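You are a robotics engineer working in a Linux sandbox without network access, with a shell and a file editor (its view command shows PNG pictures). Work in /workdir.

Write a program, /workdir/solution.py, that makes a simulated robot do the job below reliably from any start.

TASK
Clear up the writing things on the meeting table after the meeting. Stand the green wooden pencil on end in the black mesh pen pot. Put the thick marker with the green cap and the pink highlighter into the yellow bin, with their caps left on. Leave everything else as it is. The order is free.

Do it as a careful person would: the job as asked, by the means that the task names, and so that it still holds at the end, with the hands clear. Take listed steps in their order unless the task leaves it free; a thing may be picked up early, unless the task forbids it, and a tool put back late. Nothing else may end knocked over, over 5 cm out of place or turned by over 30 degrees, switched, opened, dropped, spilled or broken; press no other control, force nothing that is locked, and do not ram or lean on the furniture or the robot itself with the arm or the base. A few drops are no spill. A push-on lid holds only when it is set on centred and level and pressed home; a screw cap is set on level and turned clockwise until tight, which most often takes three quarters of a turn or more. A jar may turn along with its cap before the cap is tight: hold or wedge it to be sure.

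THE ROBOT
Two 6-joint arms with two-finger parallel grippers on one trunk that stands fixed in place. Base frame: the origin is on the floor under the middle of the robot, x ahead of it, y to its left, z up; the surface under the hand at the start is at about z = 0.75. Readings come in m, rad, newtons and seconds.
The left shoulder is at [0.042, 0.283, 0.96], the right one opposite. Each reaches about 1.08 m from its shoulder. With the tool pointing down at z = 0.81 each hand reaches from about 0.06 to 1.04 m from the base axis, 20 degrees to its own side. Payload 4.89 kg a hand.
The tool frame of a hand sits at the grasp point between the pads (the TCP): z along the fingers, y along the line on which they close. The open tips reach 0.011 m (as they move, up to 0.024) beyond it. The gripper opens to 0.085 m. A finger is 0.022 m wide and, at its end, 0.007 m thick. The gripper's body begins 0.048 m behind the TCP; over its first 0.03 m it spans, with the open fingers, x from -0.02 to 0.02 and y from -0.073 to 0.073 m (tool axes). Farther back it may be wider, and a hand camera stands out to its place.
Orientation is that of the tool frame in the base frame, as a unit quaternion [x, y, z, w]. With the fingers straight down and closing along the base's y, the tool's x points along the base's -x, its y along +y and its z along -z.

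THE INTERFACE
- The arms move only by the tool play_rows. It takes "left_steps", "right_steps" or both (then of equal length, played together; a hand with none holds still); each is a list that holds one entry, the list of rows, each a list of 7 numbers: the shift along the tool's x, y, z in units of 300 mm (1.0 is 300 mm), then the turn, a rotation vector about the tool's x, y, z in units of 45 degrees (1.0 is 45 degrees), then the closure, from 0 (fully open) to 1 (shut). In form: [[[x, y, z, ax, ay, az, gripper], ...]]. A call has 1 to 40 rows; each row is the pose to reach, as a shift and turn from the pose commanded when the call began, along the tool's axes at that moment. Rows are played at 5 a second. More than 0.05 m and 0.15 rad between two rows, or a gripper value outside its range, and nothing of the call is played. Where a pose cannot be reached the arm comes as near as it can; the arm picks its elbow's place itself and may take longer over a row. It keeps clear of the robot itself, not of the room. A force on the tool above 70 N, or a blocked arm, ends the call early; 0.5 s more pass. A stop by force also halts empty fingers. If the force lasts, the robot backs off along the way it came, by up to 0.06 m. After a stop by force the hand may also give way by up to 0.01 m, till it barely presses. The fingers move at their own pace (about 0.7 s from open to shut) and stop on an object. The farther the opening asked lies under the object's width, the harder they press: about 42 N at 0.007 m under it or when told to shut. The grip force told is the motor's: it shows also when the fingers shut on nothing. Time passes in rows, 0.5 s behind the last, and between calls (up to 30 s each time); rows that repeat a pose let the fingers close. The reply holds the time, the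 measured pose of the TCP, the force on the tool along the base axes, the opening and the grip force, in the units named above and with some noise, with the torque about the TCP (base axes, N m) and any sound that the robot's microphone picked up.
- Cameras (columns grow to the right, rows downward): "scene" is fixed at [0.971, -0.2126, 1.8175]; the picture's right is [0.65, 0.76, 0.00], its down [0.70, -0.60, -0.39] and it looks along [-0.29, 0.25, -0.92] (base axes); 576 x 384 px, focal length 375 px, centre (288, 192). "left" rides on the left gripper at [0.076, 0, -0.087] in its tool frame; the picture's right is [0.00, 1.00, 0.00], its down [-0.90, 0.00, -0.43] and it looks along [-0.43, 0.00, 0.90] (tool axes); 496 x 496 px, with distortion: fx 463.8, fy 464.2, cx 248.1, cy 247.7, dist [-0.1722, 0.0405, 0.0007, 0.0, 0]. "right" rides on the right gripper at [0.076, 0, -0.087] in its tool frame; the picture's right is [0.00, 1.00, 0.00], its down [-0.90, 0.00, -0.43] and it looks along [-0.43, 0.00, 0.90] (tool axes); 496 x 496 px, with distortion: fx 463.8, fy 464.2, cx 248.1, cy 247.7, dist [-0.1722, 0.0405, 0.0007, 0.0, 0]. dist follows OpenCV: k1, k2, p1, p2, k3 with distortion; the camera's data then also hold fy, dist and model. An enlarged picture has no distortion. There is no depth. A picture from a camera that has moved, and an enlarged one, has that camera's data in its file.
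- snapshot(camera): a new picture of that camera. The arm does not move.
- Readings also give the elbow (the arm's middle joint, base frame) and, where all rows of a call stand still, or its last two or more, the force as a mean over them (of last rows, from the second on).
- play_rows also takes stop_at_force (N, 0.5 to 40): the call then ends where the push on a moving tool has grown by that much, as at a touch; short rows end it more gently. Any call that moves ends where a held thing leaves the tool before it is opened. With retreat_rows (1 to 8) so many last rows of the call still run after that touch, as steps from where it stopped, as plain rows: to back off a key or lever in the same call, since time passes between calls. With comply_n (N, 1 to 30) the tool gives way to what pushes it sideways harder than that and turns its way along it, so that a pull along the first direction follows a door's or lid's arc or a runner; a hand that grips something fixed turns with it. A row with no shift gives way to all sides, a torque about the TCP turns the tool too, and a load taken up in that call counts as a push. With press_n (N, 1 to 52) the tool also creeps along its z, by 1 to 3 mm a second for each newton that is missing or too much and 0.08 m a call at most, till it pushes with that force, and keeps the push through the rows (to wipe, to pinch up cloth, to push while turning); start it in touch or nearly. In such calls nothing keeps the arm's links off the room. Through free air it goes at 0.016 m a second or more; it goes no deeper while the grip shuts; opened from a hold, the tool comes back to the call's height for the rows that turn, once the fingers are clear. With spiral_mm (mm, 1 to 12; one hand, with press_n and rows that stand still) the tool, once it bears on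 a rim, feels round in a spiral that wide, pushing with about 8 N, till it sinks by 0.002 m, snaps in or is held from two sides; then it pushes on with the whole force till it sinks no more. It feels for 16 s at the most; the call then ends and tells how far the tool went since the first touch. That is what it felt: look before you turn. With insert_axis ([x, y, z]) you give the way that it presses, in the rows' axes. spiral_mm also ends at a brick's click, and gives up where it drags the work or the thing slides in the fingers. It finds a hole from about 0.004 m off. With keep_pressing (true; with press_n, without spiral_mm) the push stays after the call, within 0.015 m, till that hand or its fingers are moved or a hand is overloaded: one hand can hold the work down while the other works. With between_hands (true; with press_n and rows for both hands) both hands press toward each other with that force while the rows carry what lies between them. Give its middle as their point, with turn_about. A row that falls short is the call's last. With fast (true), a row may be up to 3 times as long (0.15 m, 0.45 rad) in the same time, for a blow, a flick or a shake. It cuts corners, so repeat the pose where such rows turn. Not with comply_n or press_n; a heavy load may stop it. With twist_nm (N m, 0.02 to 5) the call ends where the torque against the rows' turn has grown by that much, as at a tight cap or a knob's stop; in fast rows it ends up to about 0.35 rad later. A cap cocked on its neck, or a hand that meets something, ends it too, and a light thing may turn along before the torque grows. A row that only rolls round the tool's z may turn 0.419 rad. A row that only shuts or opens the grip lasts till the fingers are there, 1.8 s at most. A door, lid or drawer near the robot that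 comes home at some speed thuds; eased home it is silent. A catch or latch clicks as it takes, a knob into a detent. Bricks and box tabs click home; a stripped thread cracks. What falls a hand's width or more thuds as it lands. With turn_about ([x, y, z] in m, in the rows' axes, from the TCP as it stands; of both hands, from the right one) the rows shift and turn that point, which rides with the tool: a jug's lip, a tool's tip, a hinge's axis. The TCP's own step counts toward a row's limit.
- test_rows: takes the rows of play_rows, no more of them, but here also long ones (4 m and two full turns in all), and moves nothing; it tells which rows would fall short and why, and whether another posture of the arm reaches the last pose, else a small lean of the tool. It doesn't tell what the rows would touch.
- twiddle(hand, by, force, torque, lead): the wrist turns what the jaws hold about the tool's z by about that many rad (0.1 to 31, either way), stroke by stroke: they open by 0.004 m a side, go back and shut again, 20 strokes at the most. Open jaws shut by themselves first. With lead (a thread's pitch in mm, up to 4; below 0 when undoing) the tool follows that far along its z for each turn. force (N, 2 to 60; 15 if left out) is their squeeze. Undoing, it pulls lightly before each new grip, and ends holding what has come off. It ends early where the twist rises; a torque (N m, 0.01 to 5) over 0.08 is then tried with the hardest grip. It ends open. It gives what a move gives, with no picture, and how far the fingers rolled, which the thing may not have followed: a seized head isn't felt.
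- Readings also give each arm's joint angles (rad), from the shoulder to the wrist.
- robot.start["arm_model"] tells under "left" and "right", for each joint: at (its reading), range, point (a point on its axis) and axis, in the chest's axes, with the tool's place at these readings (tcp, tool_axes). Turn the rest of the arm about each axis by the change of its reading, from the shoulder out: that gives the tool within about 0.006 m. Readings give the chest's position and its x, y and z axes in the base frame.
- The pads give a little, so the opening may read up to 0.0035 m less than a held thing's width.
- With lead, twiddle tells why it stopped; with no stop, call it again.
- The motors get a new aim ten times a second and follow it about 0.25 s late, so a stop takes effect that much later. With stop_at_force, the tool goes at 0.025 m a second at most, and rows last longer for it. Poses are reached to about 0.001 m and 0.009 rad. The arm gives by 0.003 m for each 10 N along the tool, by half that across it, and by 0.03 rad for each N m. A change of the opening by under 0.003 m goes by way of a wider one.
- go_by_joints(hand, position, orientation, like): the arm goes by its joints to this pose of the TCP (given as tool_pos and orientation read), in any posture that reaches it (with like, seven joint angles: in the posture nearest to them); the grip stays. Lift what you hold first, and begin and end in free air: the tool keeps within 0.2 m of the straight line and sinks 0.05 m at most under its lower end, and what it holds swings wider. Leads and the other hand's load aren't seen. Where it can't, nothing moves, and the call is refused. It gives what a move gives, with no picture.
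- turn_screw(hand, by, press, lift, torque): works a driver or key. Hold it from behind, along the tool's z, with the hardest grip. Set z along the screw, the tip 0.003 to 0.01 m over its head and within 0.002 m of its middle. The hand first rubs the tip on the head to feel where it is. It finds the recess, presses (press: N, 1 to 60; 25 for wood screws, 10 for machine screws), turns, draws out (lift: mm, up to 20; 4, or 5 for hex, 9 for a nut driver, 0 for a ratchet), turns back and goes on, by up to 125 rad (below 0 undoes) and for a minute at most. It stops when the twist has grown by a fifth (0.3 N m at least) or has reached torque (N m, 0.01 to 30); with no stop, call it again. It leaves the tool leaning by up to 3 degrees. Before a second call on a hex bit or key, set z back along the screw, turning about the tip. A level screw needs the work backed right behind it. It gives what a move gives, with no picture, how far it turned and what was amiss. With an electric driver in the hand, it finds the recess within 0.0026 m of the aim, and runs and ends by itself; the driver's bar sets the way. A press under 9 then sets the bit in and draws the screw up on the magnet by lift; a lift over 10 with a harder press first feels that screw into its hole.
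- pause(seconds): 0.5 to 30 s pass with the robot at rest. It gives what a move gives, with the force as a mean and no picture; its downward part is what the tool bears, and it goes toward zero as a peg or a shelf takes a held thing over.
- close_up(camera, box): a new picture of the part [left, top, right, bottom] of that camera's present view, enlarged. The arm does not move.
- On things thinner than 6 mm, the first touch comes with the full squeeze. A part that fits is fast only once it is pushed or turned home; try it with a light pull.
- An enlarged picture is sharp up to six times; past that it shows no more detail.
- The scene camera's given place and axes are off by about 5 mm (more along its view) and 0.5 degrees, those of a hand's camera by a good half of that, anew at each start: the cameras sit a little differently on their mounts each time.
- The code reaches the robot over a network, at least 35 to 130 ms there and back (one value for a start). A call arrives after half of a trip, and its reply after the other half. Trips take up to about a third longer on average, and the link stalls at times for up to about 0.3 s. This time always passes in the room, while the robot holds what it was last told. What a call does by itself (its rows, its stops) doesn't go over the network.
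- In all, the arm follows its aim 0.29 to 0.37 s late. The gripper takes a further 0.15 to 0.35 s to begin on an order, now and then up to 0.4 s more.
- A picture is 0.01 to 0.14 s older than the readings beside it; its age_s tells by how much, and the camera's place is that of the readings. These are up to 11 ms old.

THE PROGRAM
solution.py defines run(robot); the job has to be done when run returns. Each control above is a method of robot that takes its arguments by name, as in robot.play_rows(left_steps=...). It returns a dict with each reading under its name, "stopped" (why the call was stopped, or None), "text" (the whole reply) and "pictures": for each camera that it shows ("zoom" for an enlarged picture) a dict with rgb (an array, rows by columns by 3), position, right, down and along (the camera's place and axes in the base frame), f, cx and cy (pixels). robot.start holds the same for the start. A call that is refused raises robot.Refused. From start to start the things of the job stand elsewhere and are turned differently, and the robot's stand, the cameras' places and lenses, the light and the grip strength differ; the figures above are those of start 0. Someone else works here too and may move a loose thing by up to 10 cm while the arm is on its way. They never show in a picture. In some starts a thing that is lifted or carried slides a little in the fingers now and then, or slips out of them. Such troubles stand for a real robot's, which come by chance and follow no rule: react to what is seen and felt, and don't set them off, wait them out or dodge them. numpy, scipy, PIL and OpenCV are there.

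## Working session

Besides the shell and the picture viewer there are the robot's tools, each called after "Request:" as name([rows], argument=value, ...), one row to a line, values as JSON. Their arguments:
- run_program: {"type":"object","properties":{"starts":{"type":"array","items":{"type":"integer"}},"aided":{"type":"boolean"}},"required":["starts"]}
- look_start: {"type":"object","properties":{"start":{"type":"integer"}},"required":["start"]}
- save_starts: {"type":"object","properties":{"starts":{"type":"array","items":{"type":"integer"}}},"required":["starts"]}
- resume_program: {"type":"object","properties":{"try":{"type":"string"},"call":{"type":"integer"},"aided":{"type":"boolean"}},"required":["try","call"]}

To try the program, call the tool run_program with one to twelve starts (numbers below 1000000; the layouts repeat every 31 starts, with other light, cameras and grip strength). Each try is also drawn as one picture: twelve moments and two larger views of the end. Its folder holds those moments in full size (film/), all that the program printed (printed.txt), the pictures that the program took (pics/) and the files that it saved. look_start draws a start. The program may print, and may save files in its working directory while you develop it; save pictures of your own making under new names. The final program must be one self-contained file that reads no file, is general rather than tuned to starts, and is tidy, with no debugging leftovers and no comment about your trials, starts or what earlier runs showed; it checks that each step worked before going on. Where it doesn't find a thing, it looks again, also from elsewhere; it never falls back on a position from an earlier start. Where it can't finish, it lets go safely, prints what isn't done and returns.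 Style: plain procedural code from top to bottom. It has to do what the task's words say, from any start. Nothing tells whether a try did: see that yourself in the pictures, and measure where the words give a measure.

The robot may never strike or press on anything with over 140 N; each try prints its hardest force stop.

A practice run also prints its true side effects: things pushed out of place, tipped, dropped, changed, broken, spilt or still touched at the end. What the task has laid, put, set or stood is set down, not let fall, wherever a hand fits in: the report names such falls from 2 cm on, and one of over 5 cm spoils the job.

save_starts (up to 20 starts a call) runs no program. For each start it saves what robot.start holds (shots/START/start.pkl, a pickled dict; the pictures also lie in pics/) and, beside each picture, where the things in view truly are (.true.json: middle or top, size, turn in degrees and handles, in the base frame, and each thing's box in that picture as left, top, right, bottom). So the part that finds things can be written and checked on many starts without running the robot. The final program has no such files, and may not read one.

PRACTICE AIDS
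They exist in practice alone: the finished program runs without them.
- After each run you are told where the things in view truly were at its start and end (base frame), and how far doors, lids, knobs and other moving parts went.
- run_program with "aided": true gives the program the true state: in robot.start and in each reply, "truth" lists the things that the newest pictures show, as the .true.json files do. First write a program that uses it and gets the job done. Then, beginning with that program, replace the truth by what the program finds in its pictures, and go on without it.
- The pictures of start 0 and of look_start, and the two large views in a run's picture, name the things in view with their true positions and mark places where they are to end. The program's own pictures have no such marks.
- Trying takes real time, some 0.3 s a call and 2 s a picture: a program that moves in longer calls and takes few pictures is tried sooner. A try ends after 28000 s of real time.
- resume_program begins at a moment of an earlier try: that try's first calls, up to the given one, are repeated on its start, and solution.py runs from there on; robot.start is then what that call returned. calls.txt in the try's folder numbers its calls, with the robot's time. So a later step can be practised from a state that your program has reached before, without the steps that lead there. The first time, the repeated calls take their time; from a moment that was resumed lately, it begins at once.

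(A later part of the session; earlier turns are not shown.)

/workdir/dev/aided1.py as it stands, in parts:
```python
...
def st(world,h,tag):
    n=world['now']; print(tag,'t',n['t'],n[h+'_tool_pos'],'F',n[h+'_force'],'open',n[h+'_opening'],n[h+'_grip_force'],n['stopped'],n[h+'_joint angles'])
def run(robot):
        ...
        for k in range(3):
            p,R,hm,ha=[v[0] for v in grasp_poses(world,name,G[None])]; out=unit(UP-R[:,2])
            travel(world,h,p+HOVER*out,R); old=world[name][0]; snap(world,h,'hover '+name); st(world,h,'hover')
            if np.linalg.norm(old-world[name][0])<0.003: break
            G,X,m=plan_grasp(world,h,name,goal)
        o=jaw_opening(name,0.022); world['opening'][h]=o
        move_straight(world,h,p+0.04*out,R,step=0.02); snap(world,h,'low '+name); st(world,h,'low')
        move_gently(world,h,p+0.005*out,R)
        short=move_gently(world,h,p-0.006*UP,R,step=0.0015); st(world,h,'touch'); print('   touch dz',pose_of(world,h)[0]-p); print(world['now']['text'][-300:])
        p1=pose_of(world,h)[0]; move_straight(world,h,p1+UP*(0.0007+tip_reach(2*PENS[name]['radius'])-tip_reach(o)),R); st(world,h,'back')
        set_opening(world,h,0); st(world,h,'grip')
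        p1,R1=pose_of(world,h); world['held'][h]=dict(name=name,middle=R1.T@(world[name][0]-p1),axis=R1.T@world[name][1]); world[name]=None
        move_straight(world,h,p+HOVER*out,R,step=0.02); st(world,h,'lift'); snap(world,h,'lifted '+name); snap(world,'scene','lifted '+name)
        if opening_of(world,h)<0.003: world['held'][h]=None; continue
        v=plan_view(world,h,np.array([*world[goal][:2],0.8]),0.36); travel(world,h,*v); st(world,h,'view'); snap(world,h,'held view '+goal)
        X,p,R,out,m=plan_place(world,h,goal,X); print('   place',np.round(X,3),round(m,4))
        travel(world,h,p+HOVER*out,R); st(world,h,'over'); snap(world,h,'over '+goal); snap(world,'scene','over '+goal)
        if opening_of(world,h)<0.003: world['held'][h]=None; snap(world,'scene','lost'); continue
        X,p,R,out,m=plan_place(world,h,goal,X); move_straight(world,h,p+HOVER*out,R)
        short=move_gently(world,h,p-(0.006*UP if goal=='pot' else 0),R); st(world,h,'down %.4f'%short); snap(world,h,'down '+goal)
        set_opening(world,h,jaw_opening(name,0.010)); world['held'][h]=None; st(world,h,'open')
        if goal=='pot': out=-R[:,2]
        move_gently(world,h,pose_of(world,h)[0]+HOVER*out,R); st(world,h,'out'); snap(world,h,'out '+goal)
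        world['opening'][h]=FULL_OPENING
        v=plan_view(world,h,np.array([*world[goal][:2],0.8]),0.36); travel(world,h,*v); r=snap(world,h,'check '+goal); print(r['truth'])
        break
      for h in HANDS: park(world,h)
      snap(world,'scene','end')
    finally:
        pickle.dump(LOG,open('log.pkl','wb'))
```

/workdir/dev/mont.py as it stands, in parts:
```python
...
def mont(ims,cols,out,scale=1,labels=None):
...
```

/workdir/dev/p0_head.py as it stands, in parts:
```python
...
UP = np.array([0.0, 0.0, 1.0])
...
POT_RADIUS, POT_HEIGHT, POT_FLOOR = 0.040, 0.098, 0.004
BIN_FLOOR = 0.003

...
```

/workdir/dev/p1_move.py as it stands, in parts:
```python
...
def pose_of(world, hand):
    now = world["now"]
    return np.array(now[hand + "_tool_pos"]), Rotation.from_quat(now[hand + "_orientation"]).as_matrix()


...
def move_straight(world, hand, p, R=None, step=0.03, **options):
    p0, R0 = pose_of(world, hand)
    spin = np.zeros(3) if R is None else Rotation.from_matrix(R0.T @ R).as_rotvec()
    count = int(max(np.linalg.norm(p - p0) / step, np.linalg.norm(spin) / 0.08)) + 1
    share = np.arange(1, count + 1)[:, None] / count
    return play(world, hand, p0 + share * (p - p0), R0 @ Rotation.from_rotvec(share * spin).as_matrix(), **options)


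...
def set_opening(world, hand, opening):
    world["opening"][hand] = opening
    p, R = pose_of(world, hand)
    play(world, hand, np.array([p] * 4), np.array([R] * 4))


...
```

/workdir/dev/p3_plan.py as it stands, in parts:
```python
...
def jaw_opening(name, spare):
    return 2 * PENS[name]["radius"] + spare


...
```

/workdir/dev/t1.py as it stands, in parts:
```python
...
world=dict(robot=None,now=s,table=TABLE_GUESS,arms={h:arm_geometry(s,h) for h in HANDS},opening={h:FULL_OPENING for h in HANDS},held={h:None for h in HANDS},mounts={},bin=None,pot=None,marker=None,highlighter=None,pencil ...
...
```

Request:
run_program(starts=[0], aided=true)

```text
start 0: the program ran to its end; ended at 192 s after 87 calls; force stops 0; side effects: none; picture: runs/004_start0/film.png
truly, at the start (base frame, m): whiteboard marker middle [0.819, 0.332, 0.759], turned -70.0 degrees; parts bin middle [0.948, 0.079, 0.805], turned 138.0 degrees; pencil middle [0.7, -0.031, 0.754], turned -70.0 degrees; pen pot middle [0.706, -0.221, 0.799], turned 44.0 degrees; highlighter middle [0.719, 0.172, 0.759], turned -70.0 degrees
truly, at the end (base frame, m): whiteboard marker middle [0.956, 0.078, 0.765], turned -89.0 degrees; parts bin middle [0.948, 0.085, 0.805], turned 138.0 degrees; pencil middle [0.71, -0.237, 0.826], turned -78.0 degrees; pen pot middle [0.706, -0.221, 0.799], turned 44.0 degrees; highlighter middle [0.929, 0.103, 0.777], turned -169.0 degrees
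truly, parts that move: cable box lid turns from 0 (shut) to 105 (open) degrees: -0 at the start, -0 to -0 on the way, -0 at the end
0.3, -0.4, 0.4] open 0.0083 41.7 None [0.206, 0.525, 0.0, 1.735, 2.569, 1.11, -0.942]
   in hand pencil [-0.0278 -0.0001  0.0442] model [-0.0282  0.0001  0.0441] tilt 90 model 89.7
   in hand pencil [-0.0281  0.0009  0.0444] model [-0.0282  0.0001  0.0441] tilt 90 model 89.7
view t 151.6 [0.6676, -0.2157, 1.053] F [0.4, -0.2, -0.1] open 0.0083 41.9 None [0.728, 1.033, 0.0, 0.298, 1.468, 1.834, -1.613]
   in hand pencil [-0.0277  0.0003  0.0447] model [-0.0282  0.0001  0.0441] tilt 43 model 43.4
   place [-1.329  0.14  -0.007] 0.0164
over t 166.9 [0.7052, -0.2177, 1.0188] F [0.8, -1.0, -0.4] open 0.0083 41.5 None [0.471, 0.789, 0.0, 1.166, 2.615, 0.948, 2.494]
   in hand pencil [-0.0275  0.0002  0.0448] model [-0.0282  0.0001  0.0441] tilt 8 model 8.1
   in hand pencil [-0.0275  0.0002  0.0448] model [-0.0282  0.0001  0.0441] tilt 8 model 8.1
down 0.0071 t 174.5 [0.7054, -0.2172, 0.8901] F [0.4, -0.3, 1.2] open 0.0083 41.7 stopped in row 28 (left hand): the force on the tool changed by as much as was asked; the commanded pose now lies on the row's line, as far along as the tool got [0.471, 0.942, 0.0, 1.244, 2.855, 0.951, 2.503]
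   in hand pencil [-0.0282  0.0004  0.0445] model [-0.0282  0.0001  0.0441] tilt 8 model 8.0
open t 177.6 [0.7057, -0.2163, 0.8901] F [-0.5, -0.5, -0.1] open 0.017 0.2 None [0.469, 0.942, 0.0, 1.244, 2.854, 0.949, 2.503]
out t 183.7 [0.6822, -0.1192, 0.9719] F [-0.4, -0.3, 0.8] open 0.017 0.0 None [0.356, 0.665, 0.0, 1.511, 2.768, 0.878, 2.379]
[{'name': 'whiteboard marker', 'centre': [0.956, 0.078, 0.765], 'size': [0.017, 0.017, 0.136], 'yaw': -89.0, 'tilt': 90, 'foot_top_z': [0.755, 0.775]}, {'name': 'parts bin', 'centre': [0.948, 0.085, 0.805], 'size': [0.238, 0.162, 0.11], 'yaw': 138.0, 'tilt': 0, 'foot_top_z': [0.75, 0.86]}, {'name': 'pencil', 'centre': [0.71, -0.237, 0.826], 'size': [0.007, 0.008, 0.172], 'yaw': -78.0, 'tilt': 35, 'foot_top_z': [0.754, 0.899]}, {'name': 'pen pot', 'centre': [0.706, -0.221, 0.799], 'size': [0.08, 0.08, 0.098], 'yaw': 44.0, 'tilt': 0, 'foot_top_z': [0.75, 0.848]}, {'name': 'highlighter', 'centre': [0.929, 0.103, 0.777], 'size': [0.017, 0.017, 0.136], 'yaw': -169.0, 'tilt': 79, 'foot_top_z': [0.753, 0.801]}, {'name': 'highlighter cap', 'centre': [0.934, 0.05, 0.786], 'size': [0.018, 0.021, 0.042], 'yaw': -169.0, 'tilt': 79, 'foot_top_z': [0.769, 0.803]}, {'name': 'marker cap', 'centre': [0.902, 0.076, 0.765], 'size': [0.018, 0.021, 0.042], 'yaw': -89.0, 'tilt': 90, 'foot_top_z': [0.754, 0.776]}]
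```

```bash
cd /workdir; cut -c1-260 runs/004_start0/printed.txt | grep -v '^right_\|^chest\|joints allow'
```

```text
== marker left {'left': 0.0166, 'right': -0.2811} [ 0.    -0.249 -1.   ] [-0.006 -0.     0.759  0.     0.238  0.003  0.822] 7.0
hover t 25.0 [0.8286, 0.3096, 0.9062] F [-0.4, 0.7, -0.2] open 0.0851 0.0 None [0.04, 0.836, 0.0, 0.976, 1.712, 1.799, -1.164]
low t 27.4 [0.8215, 0.321, 0.816] F [0.3, -0.2, 0.6] open 0.0391 0.1 None [0.024, 0.894, 0.0, 1.115, 1.915, 1.796, -1.185]
touch t 32.0 [0.8218, 0.3252, 0.7746] F [0.1, -0.3, 0.0] open 0.0397 0.2 stopped in row 8 (left hand): the force on the tool changed by as much as was asked; the commanded pose now lies on the row's line, as far along as the tool got [0.021, 0.941, 0.0, 1.143,
   touch dz [ 0.00045139 -0.00034724 -0.0025687 ]
 the tool's z of: [1.745, -4.189]
stopped in row 8 (left hand): the force on the tool changed by as much as was asked; the commanded pose now lies on the row's line, as far along as the tool got
back t 32.9 [0.8217, 0.3253, 0.7767] F [-0.9, -0.9, -0.3] open 0.0391 0.0 None [0.021, 0.937, 0.0, 1.145, 1.993, 1.803, -1.189]
grip t 35.0 [0.8217, 0.3253, 0.7767] F [-0.9, 0.4, 0.5] open 0.0167 41.5 None [0.023, 0.939, 0.0, 1.14, 1.988, 1.808, -1.194]
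lift t 37.1 [0.8273, 0.3108, 0.9062] F [-0.5, -0.2, 0.1] open 0.0167 42.3 None [0.038, 0.833, 0.0, 0.984, 1.719, 1.799, -1.169]
   in hand marker [0.0022 0.     0.0183] model [ 0.0001 -0.0003  0.0183] tilt 89 model 89.7
   in hand marker [0.0022 0.     0.0183] model [ 0.0001 -0.0003  0.0183] tilt 89 model 89.7
view t 41.2 [0.9015, 0.0748, 1.0529] F [0.5, 0.6, -0.3] open 0.0167 40.8 None [0.304, 1.066, 0.0, 0.267, 1.574, 1.806, -1.997]
   in hand marker [0.0019 0.     0.0185] model [ 0.0001 -0.0003  0.0183] tilt 93 model 86.7
   place [-0.008 -0.001  0.759  0.009  0.242  0.003  0.813] 0.017
over t 45.4 [0.9224, 0.1013, 0.9059] F [0.1, -0.5, 0.2] open 0.0167 42.1 None [0.161, 0.984, 0.0, 0.824, 2.115, 1.391, -2.904]
   in hand marker [0.0027 0.0003 0.0188] model [ 0.0001 -0.0003  0.0183] tilt 90 model 89.4
   in hand marker [0.0027 0.0003 0.0188] model [ 0.0001 -0.0003  0.0183] tilt 90 model 89.4
down 0.0028 t 53.4 [0.952, 0.0786, 0.7842] F [0.5, -0.5, 0.8] open 0.0167 41.9 stopped in row 26 (left hand): the force on the tool changed by as much as was asked; the commanded pose now lies on the row's line, as far along as the tool got [0.182, 1.225, 0.0,
   in hand marker [ 0.0022 -0.0003  0.0188] model [ 0.0001 -0.0003  0.0183] tilt 90 model 89.8
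open t 55.4 [0.9521, 0.0787, 0.7849] F [-0.1, -0.2, 1.4] open 0.0276 0.0 None [0.182, 1.223, 0.0, 0.663, 2.19, 1.403, -2.883]
out t 61.5 [0.9236, 0.1004, 0.9093] F [-0.2, 0.2, 0.5] open 0.0276 0.0 None [0.162, 0.99, 0.0, 0.803, 2.093, 1.396, -2.902]
[{'name': 'whiteboard marker', 'centre': [0.959, 0.079, 0.765], 'size': [0.017, 0.017, 0.136], 'yaw': -89.0, 'tilt': 90, 'foot_top_z': [0.755, 0.775]}, {'name': 'parts bin', 'centre': [0.948, 0.085, 0.805], 'size': [0.238, 0.162, 0.11], 'yaw': 138.0, 'tilt': 0
== highlighter left {'left': 0.0107, 'right': -0.0016} [-0.009  0.24  -1.   ] [2.800e-02 1.000e-02 2.466e+00 1.330e-01 2.900e-02 1.000e-03 5.050e-01] 7.4
hover t 78.6 [0.7101, 0.1966, 0.9076] F [0.3, 0.2, -0.5] open 0.0853 0.0 None [0.056, 0.497, 0.0, 1.611, 2.201, 1.349, -1.154]
low t 81.1 [0.712, 0.1865, 0.8164] F [-0.2, -0.2, 0.3] open 0.039 0.1 None [0.073, 0.634, 0.0, 1.665, 2.396, 1.36, -1.138]
touch t 85.6 [0.7151, 0.1829, 0.7747] F [-0.5, 0.0, -0.3] open 0.039 0.0 stopped in row 9 (left hand): the force on the tool changed by as much as was asked; the commanded pose now lies on the row's line, as far along as the tool got [0.077, 0.709, 0.0, 1.67, 
   touch dz [-0.00020829  0.00075712 -0.00242748]
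t the tool's z of: [1.92, -4.189]
stopped in row 9 (left hand): the force on the tool changed by as much as was asked; the commanded pose now lies on the row's line, as far along as the tool got
back t 86.5 [0.7149, 0.1828, 0.7768] F [-0.5, 0.0, 0.3] open 0.039 0.0 None [0.077, 0.705, 0.0, 1.67, 2.48, 1.354, -1.134]
grip t 88.6 [0.715, 0.1827, 0.7768] F [0.0, -0.3, 0.2] open 0.0169 41.8 None [0.08, 0.705, 0.0, 1.663, 2.468, 1.36, -1.133]
lift t 90.7 [0.7096, 0.1968, 0.9069] F [0.0, -0.9, 0.2] open 0.0169 42.0 None [0.054, 0.497, 0.0, 1.614, 2.206, 1.349, -1.155]
   in hand highlighter [-0.0071  0.0004  0.0202] model [-0.0095  0.0001  0.0205] tilt 89 model 89.5
   in hand highlighter [-0.0071  0.0004  0.0202] model [-0.0095  0.0001  0.0205] tilt 89 model 89.5
view t 95.2 [0.9056, 0.0829, 1.0531] F [0.8, -0.9, 0.9] open 0.0169 41.8 None [0.291, 1.068, 0.0, 0.262, 1.573, 1.798, -2.028]
   in hand highlighter [-0.0069 -0.0002  0.0201] model [-0.0095  0.0001  0.0205] tilt 121 model 59.3
   place [2.800e-02 9.000e-03 2.456e+00 1.460e-01 3.200e-02 1.000e-03 5.090e-01] 0.0115
over t 99.6 [0.9159, 0.1115, 0.9216] F [0.6, 0.7, -1.1] open 0.0169 41.6 None [0.178, 1.168, 0.0, 0.328, 1.559, 1.494, -1.25]
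   in hand highlighter [-0.0068  0.0002  0.0204] model [-0.0095  0.0001  0.0205] tilt 98 model 82.2
   in hand highlighter [-0.0068  0.0002  0.0204] model [-0.0095  0.0001  0.0205] tilt 98 model 82.2
down 0.0129 t 107.3 [0.9192, 0.1088, 0.8048] F [0.2, -0.7, 0.8] open 0.0169 42.1 stopped in row 26 (left hand): the force on the tool changed by as much as was asked; the commanded pose now lies on the row's line, as far along as the tool got [0.182, 1.227, 0.
   in hand highlighter [-0.0073 -0.0002  0.0205] model [-0.0095  0.0001  0.0205] tilt 98 model 81.5
open t 109.1 [0.9187, 0.109, 0.8044] F [-0.4, -0.5, 0.7] open 0.0277 0.1 None [0.182, 1.223, 0.0, 0.517, 1.801, 1.503, -1.244]
out t 115.2 [0.9169, 0.1152, 0.9349] F [0.1, 0.5, 0.0] open 0.0277 0.1 None [0.175, 1.206, 0.0, 0.215, 1.471, 1.501, -1.243]
   MOVED marker [0.95904363 0.07650038 0.765     ] {'name': 'whiteboard marker', 'centre': [0.956, 0.078, 0.765], 'size': [0.017, 0.017, 0.136], 'yaw': -89.0, 'tilt': 90, 'foot_top_z': [0.755, 0.775]}
[{'name': 'whiteboard marker', 'centre': [0.956, 0.078, 0.765], 'size': [0.017, 0.017, 0.136], 'yaw': -89.0, 'tilt': 90, 'foot_top_z': [0.755, 0.775]}, {'name': 'parts bin', 'centre': [0.948, 0.085, 0.805], 'size': [0.238, 0.162, 0.11], 'yaw': 138.0, 'tilt': 0
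== pencil left {'left': 0.0131, 'right': 0.0131} [0.037 0.55  1.   ] [-1.329  0.14  -0.007] 7.4
hover t 135.8 [0.6713, 0.0455, 0.9041] F [-0.1, 0.0, -0.2] open 0.0853 0.1 None [0.206, 0.518, 0.0, 1.742, 2.573, 1.108, -0.946]
low t 137.6 [0.6822, 0.0212, 0.8156] F [0.3, 0.7, -0.2] open 0.0295 0.0 None [0.241, 0.703, 0.0, 1.716, 2.749, 1.124, -0.897]
touch t 141.7 [0.684, 0.013, 0.7758] F [0.0, 0.4, 0.7] open 0.0295 0.1 stopped in row 7 (left hand): the force on the tool changed by as much as was asked; the commanded pose now lies on the row's line, as far along as the tool got [0.255, 0.785, 0.0, 1.696, 2
   touch dz [-0.00032225  0.00092573 -0.00141015]
t the tool's z of: [2.094, -3.84]
stopped in row 7 (left hand): the force on the tool changed by as much as was asked; the commanded pose now lies on the row's line, as far along as the tool got
back t 142.6 [0.6838, 0.0134, 0.7767] F [0.9, -0.3, -0.2] open 0.0295 0.0 None [0.251, 0.785, 0.0, 1.702, 2.82, 1.121, -0.895]
grip t 144.5 [0.6838, 0.0133, 0.7767] F [-0.4, -0.3, -0.4] open 0.0083 41.8 None [0.251, 0.785, 0.0, 1.702, 2.82, 1.121, -0.895]
lift t 146.7 [0.6732, 0.045, 0.9022] F [-0.3, -0.4, 0.4] open 0.0083 41.7 None [0.206, 0.525, 0.0, 1.735, 2.569, 1.11, -0.942]
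   in hand pencil [-0.0278 -0.0001  0.0442] model [-0.0282  0.0001  0.0441] tilt 90 model 89.7
   in hand pencil [-0.0281  0.0009  0.0444] model [-0.0282  0.0001  0.0441] tilt 90 model 89.7
view t 151.6 [0.6676, -0.2157, 1.053] F [0.4, -0.2, -0.1] open 0.0083 41.9 None [0.728, 1.033, 0.0, 0.298, 1.468, 1.834, -1.613]
   in hand pencil [-0.0277  0.0003  0.0447] model [-0.0282  0.0001  0.0441] tilt 43 model 43.4
   place [-1.329  0.14  -0.007] 0.0164
over t 166.9 [0.7052, -0.2177, 1.0188] F [0.8, -1.0, -0.4] open 0.0083 41.5 None [0.471, 0.789, 0.0, 1.166, 2.615, 0.948, 2.494]
   in hand pencil [-0.0275  0.0002  0.0448] model [-0.0282  0.0001  0.0441] tilt 8 model 8.1
   in hand pencil [-0.0275  0.0002  0.0448] model [-0.0282  0.0001  0.0441] tilt 8 model 8.1
down 0.0071 t 174.5 [0.7054, -0.2172, 0.8901] F [0.4, -0.3, 1.2] open 0.0083 41.7 stopped in row 28 (left hand): the force on the tool changed by as much as was asked; the commanded pose now lies on the row's line, as far along as the tool got [0.471, 0.942, 0
   in hand pencil [-0.0282  0.0004  0.0445] model [-0.0282  0.0001  0.0441] tilt 8 model 8.0
open t 177.6 [0.7057, -0.2163, 0.8901] F [-0.5, -0.5, -0.1] open 0.017 0.2 None [0.469, 0.942, 0.0, 1.244, 2.854, 0.949, 2.503]
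out t 183.7 [0.6822, -0.1192, 0.9719] F [-0.4, -0.3, 0.8] open 0.017 0.0 None [0.356, 0.665, 0.0, 1.511, 2.768, 0.878, 2.379]
[{'name': 'whiteboard marker', 'centre': [0.956, 0.078, 0.765], 'size': [0.017, 0.017, 0.136], 'yaw': -89.0, 'tilt': 90, 'foot_top_z': [0.755, 0.775]}, {'name': 'parts bin', 'centre': [0.948, 0.085, 0.805], 'size': [0.238, 0.162, 0.11], 'yaw': 138.0, 'tilt': 0
```

View /workdir/runs/004_start0/film.png

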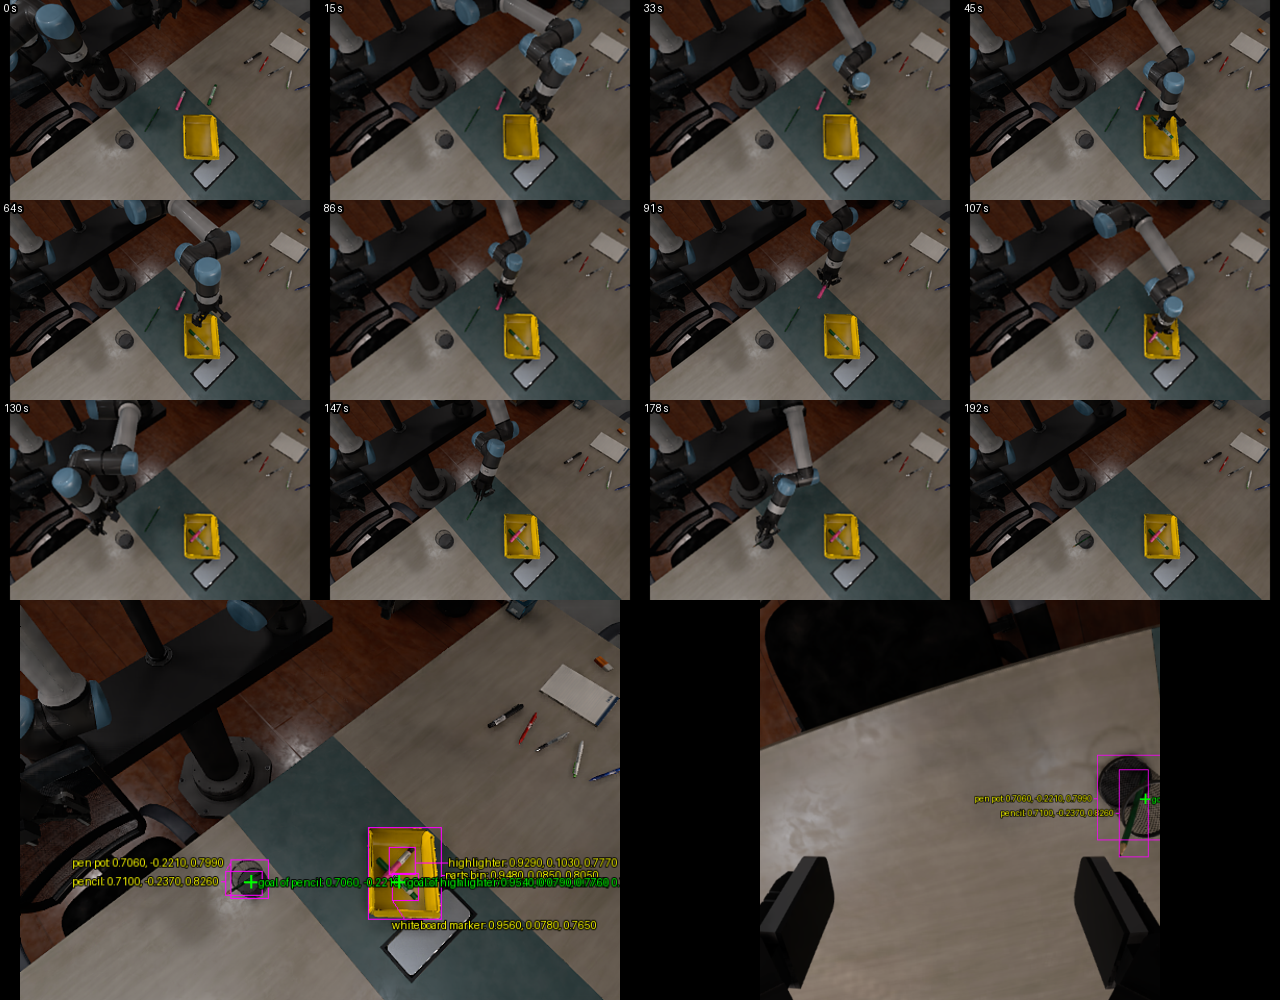

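```bash
cd /workdir; cat > dev/showlog.py <<'E'
import pickle,sys,numpy as np
for f in sys.argv[1:]:
    L=pickle.load(open(f+'/log.pkl','rb')); last={}
    print(f)
    for e in L:
        for t in e['truth'] or []:
            if t['name'] in('parts bin','pen pot'):
                k=(t['centre'],t['yaw'])
                if t['name'] in last and last[t['name']]!=k: print('  ',e['tag'],e['now']['t'],t['name'],last[t['name']],'->',k)
                last[t['name']]=k
E
python3 dev/showlog.py runs/004_start0; python3 - <<'E'
import pickle,sys,cv2
sys.path.insert(0,'/workdir/dev'); from mont import mont
L=pickle.load(open('/workdir/runs/004_start0/log.pkl','rb'))
L=[e for e in L if e['cam']!='scene']
mont([e['pic']['rgb'][...,::-1] for e in L],7,'/workdir/dev/m1.png',0.56,[e['tag'] for e in L])
E
```

```text
runs/004_start0
   out bin 61.5 parts bin ([0.948, 0.079, 0.805], 138.0) -> ([0.948, 0.085, 0.805], 138.0)
```

View /workdir/dev/m1.png

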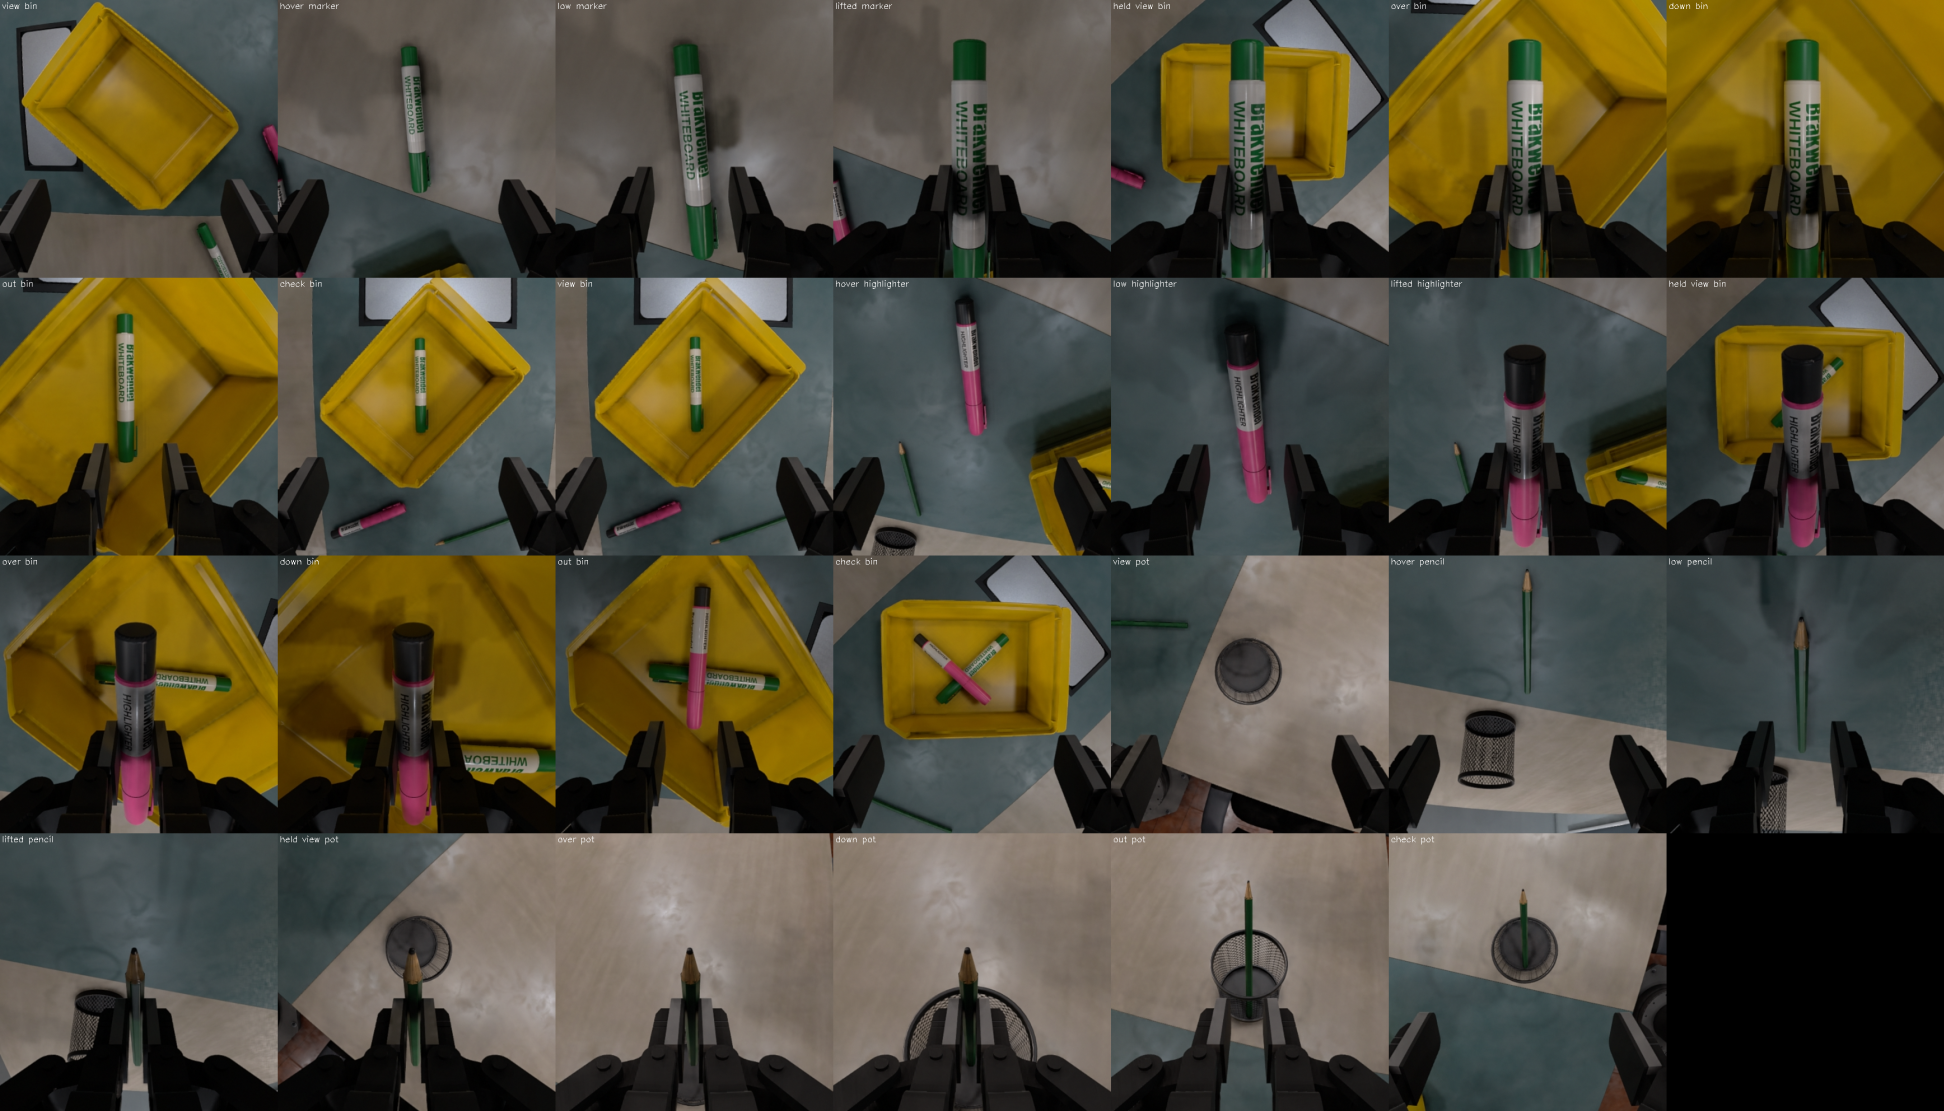

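```bash
cd /workdir; sed -i 's/^BIN_FLOOR = 0.003/BIN_FLOOR = 0.005/' dev/p0_head.py
python3 - <<'E'
p='/workdir/dev/aided1.py'; s=open(p).read()
s=s.replace("""        set_opening(world,h,jaw_opening(name,0.010));""","""        if goal=='bin' and world['now']['stopped']: move_straight(world,h,pose_of(world,h)[0]+0.003*UP)
        set_opening(world,h,jaw_opening(name,0.010));""")
s=s.replace("print(world['now']['text'][-300:])","pass").replace("print(r['truth'])","print([(t['name'],t['centre'],t['yaw'],t['tilt']) for t in r['truth']])").replace("n['stopped'],n[h+'_joint angles'])","(n['stopped'] or '')[:110],[k for k in n if 'sound' in k or 'heard' in k])")
open(p,'w').write(s)
E
cat dev/p0_head.py dev/p1_move.py dev/p3_plan.py dev/aided1.py > solution.py
```

```text
(no output)
```

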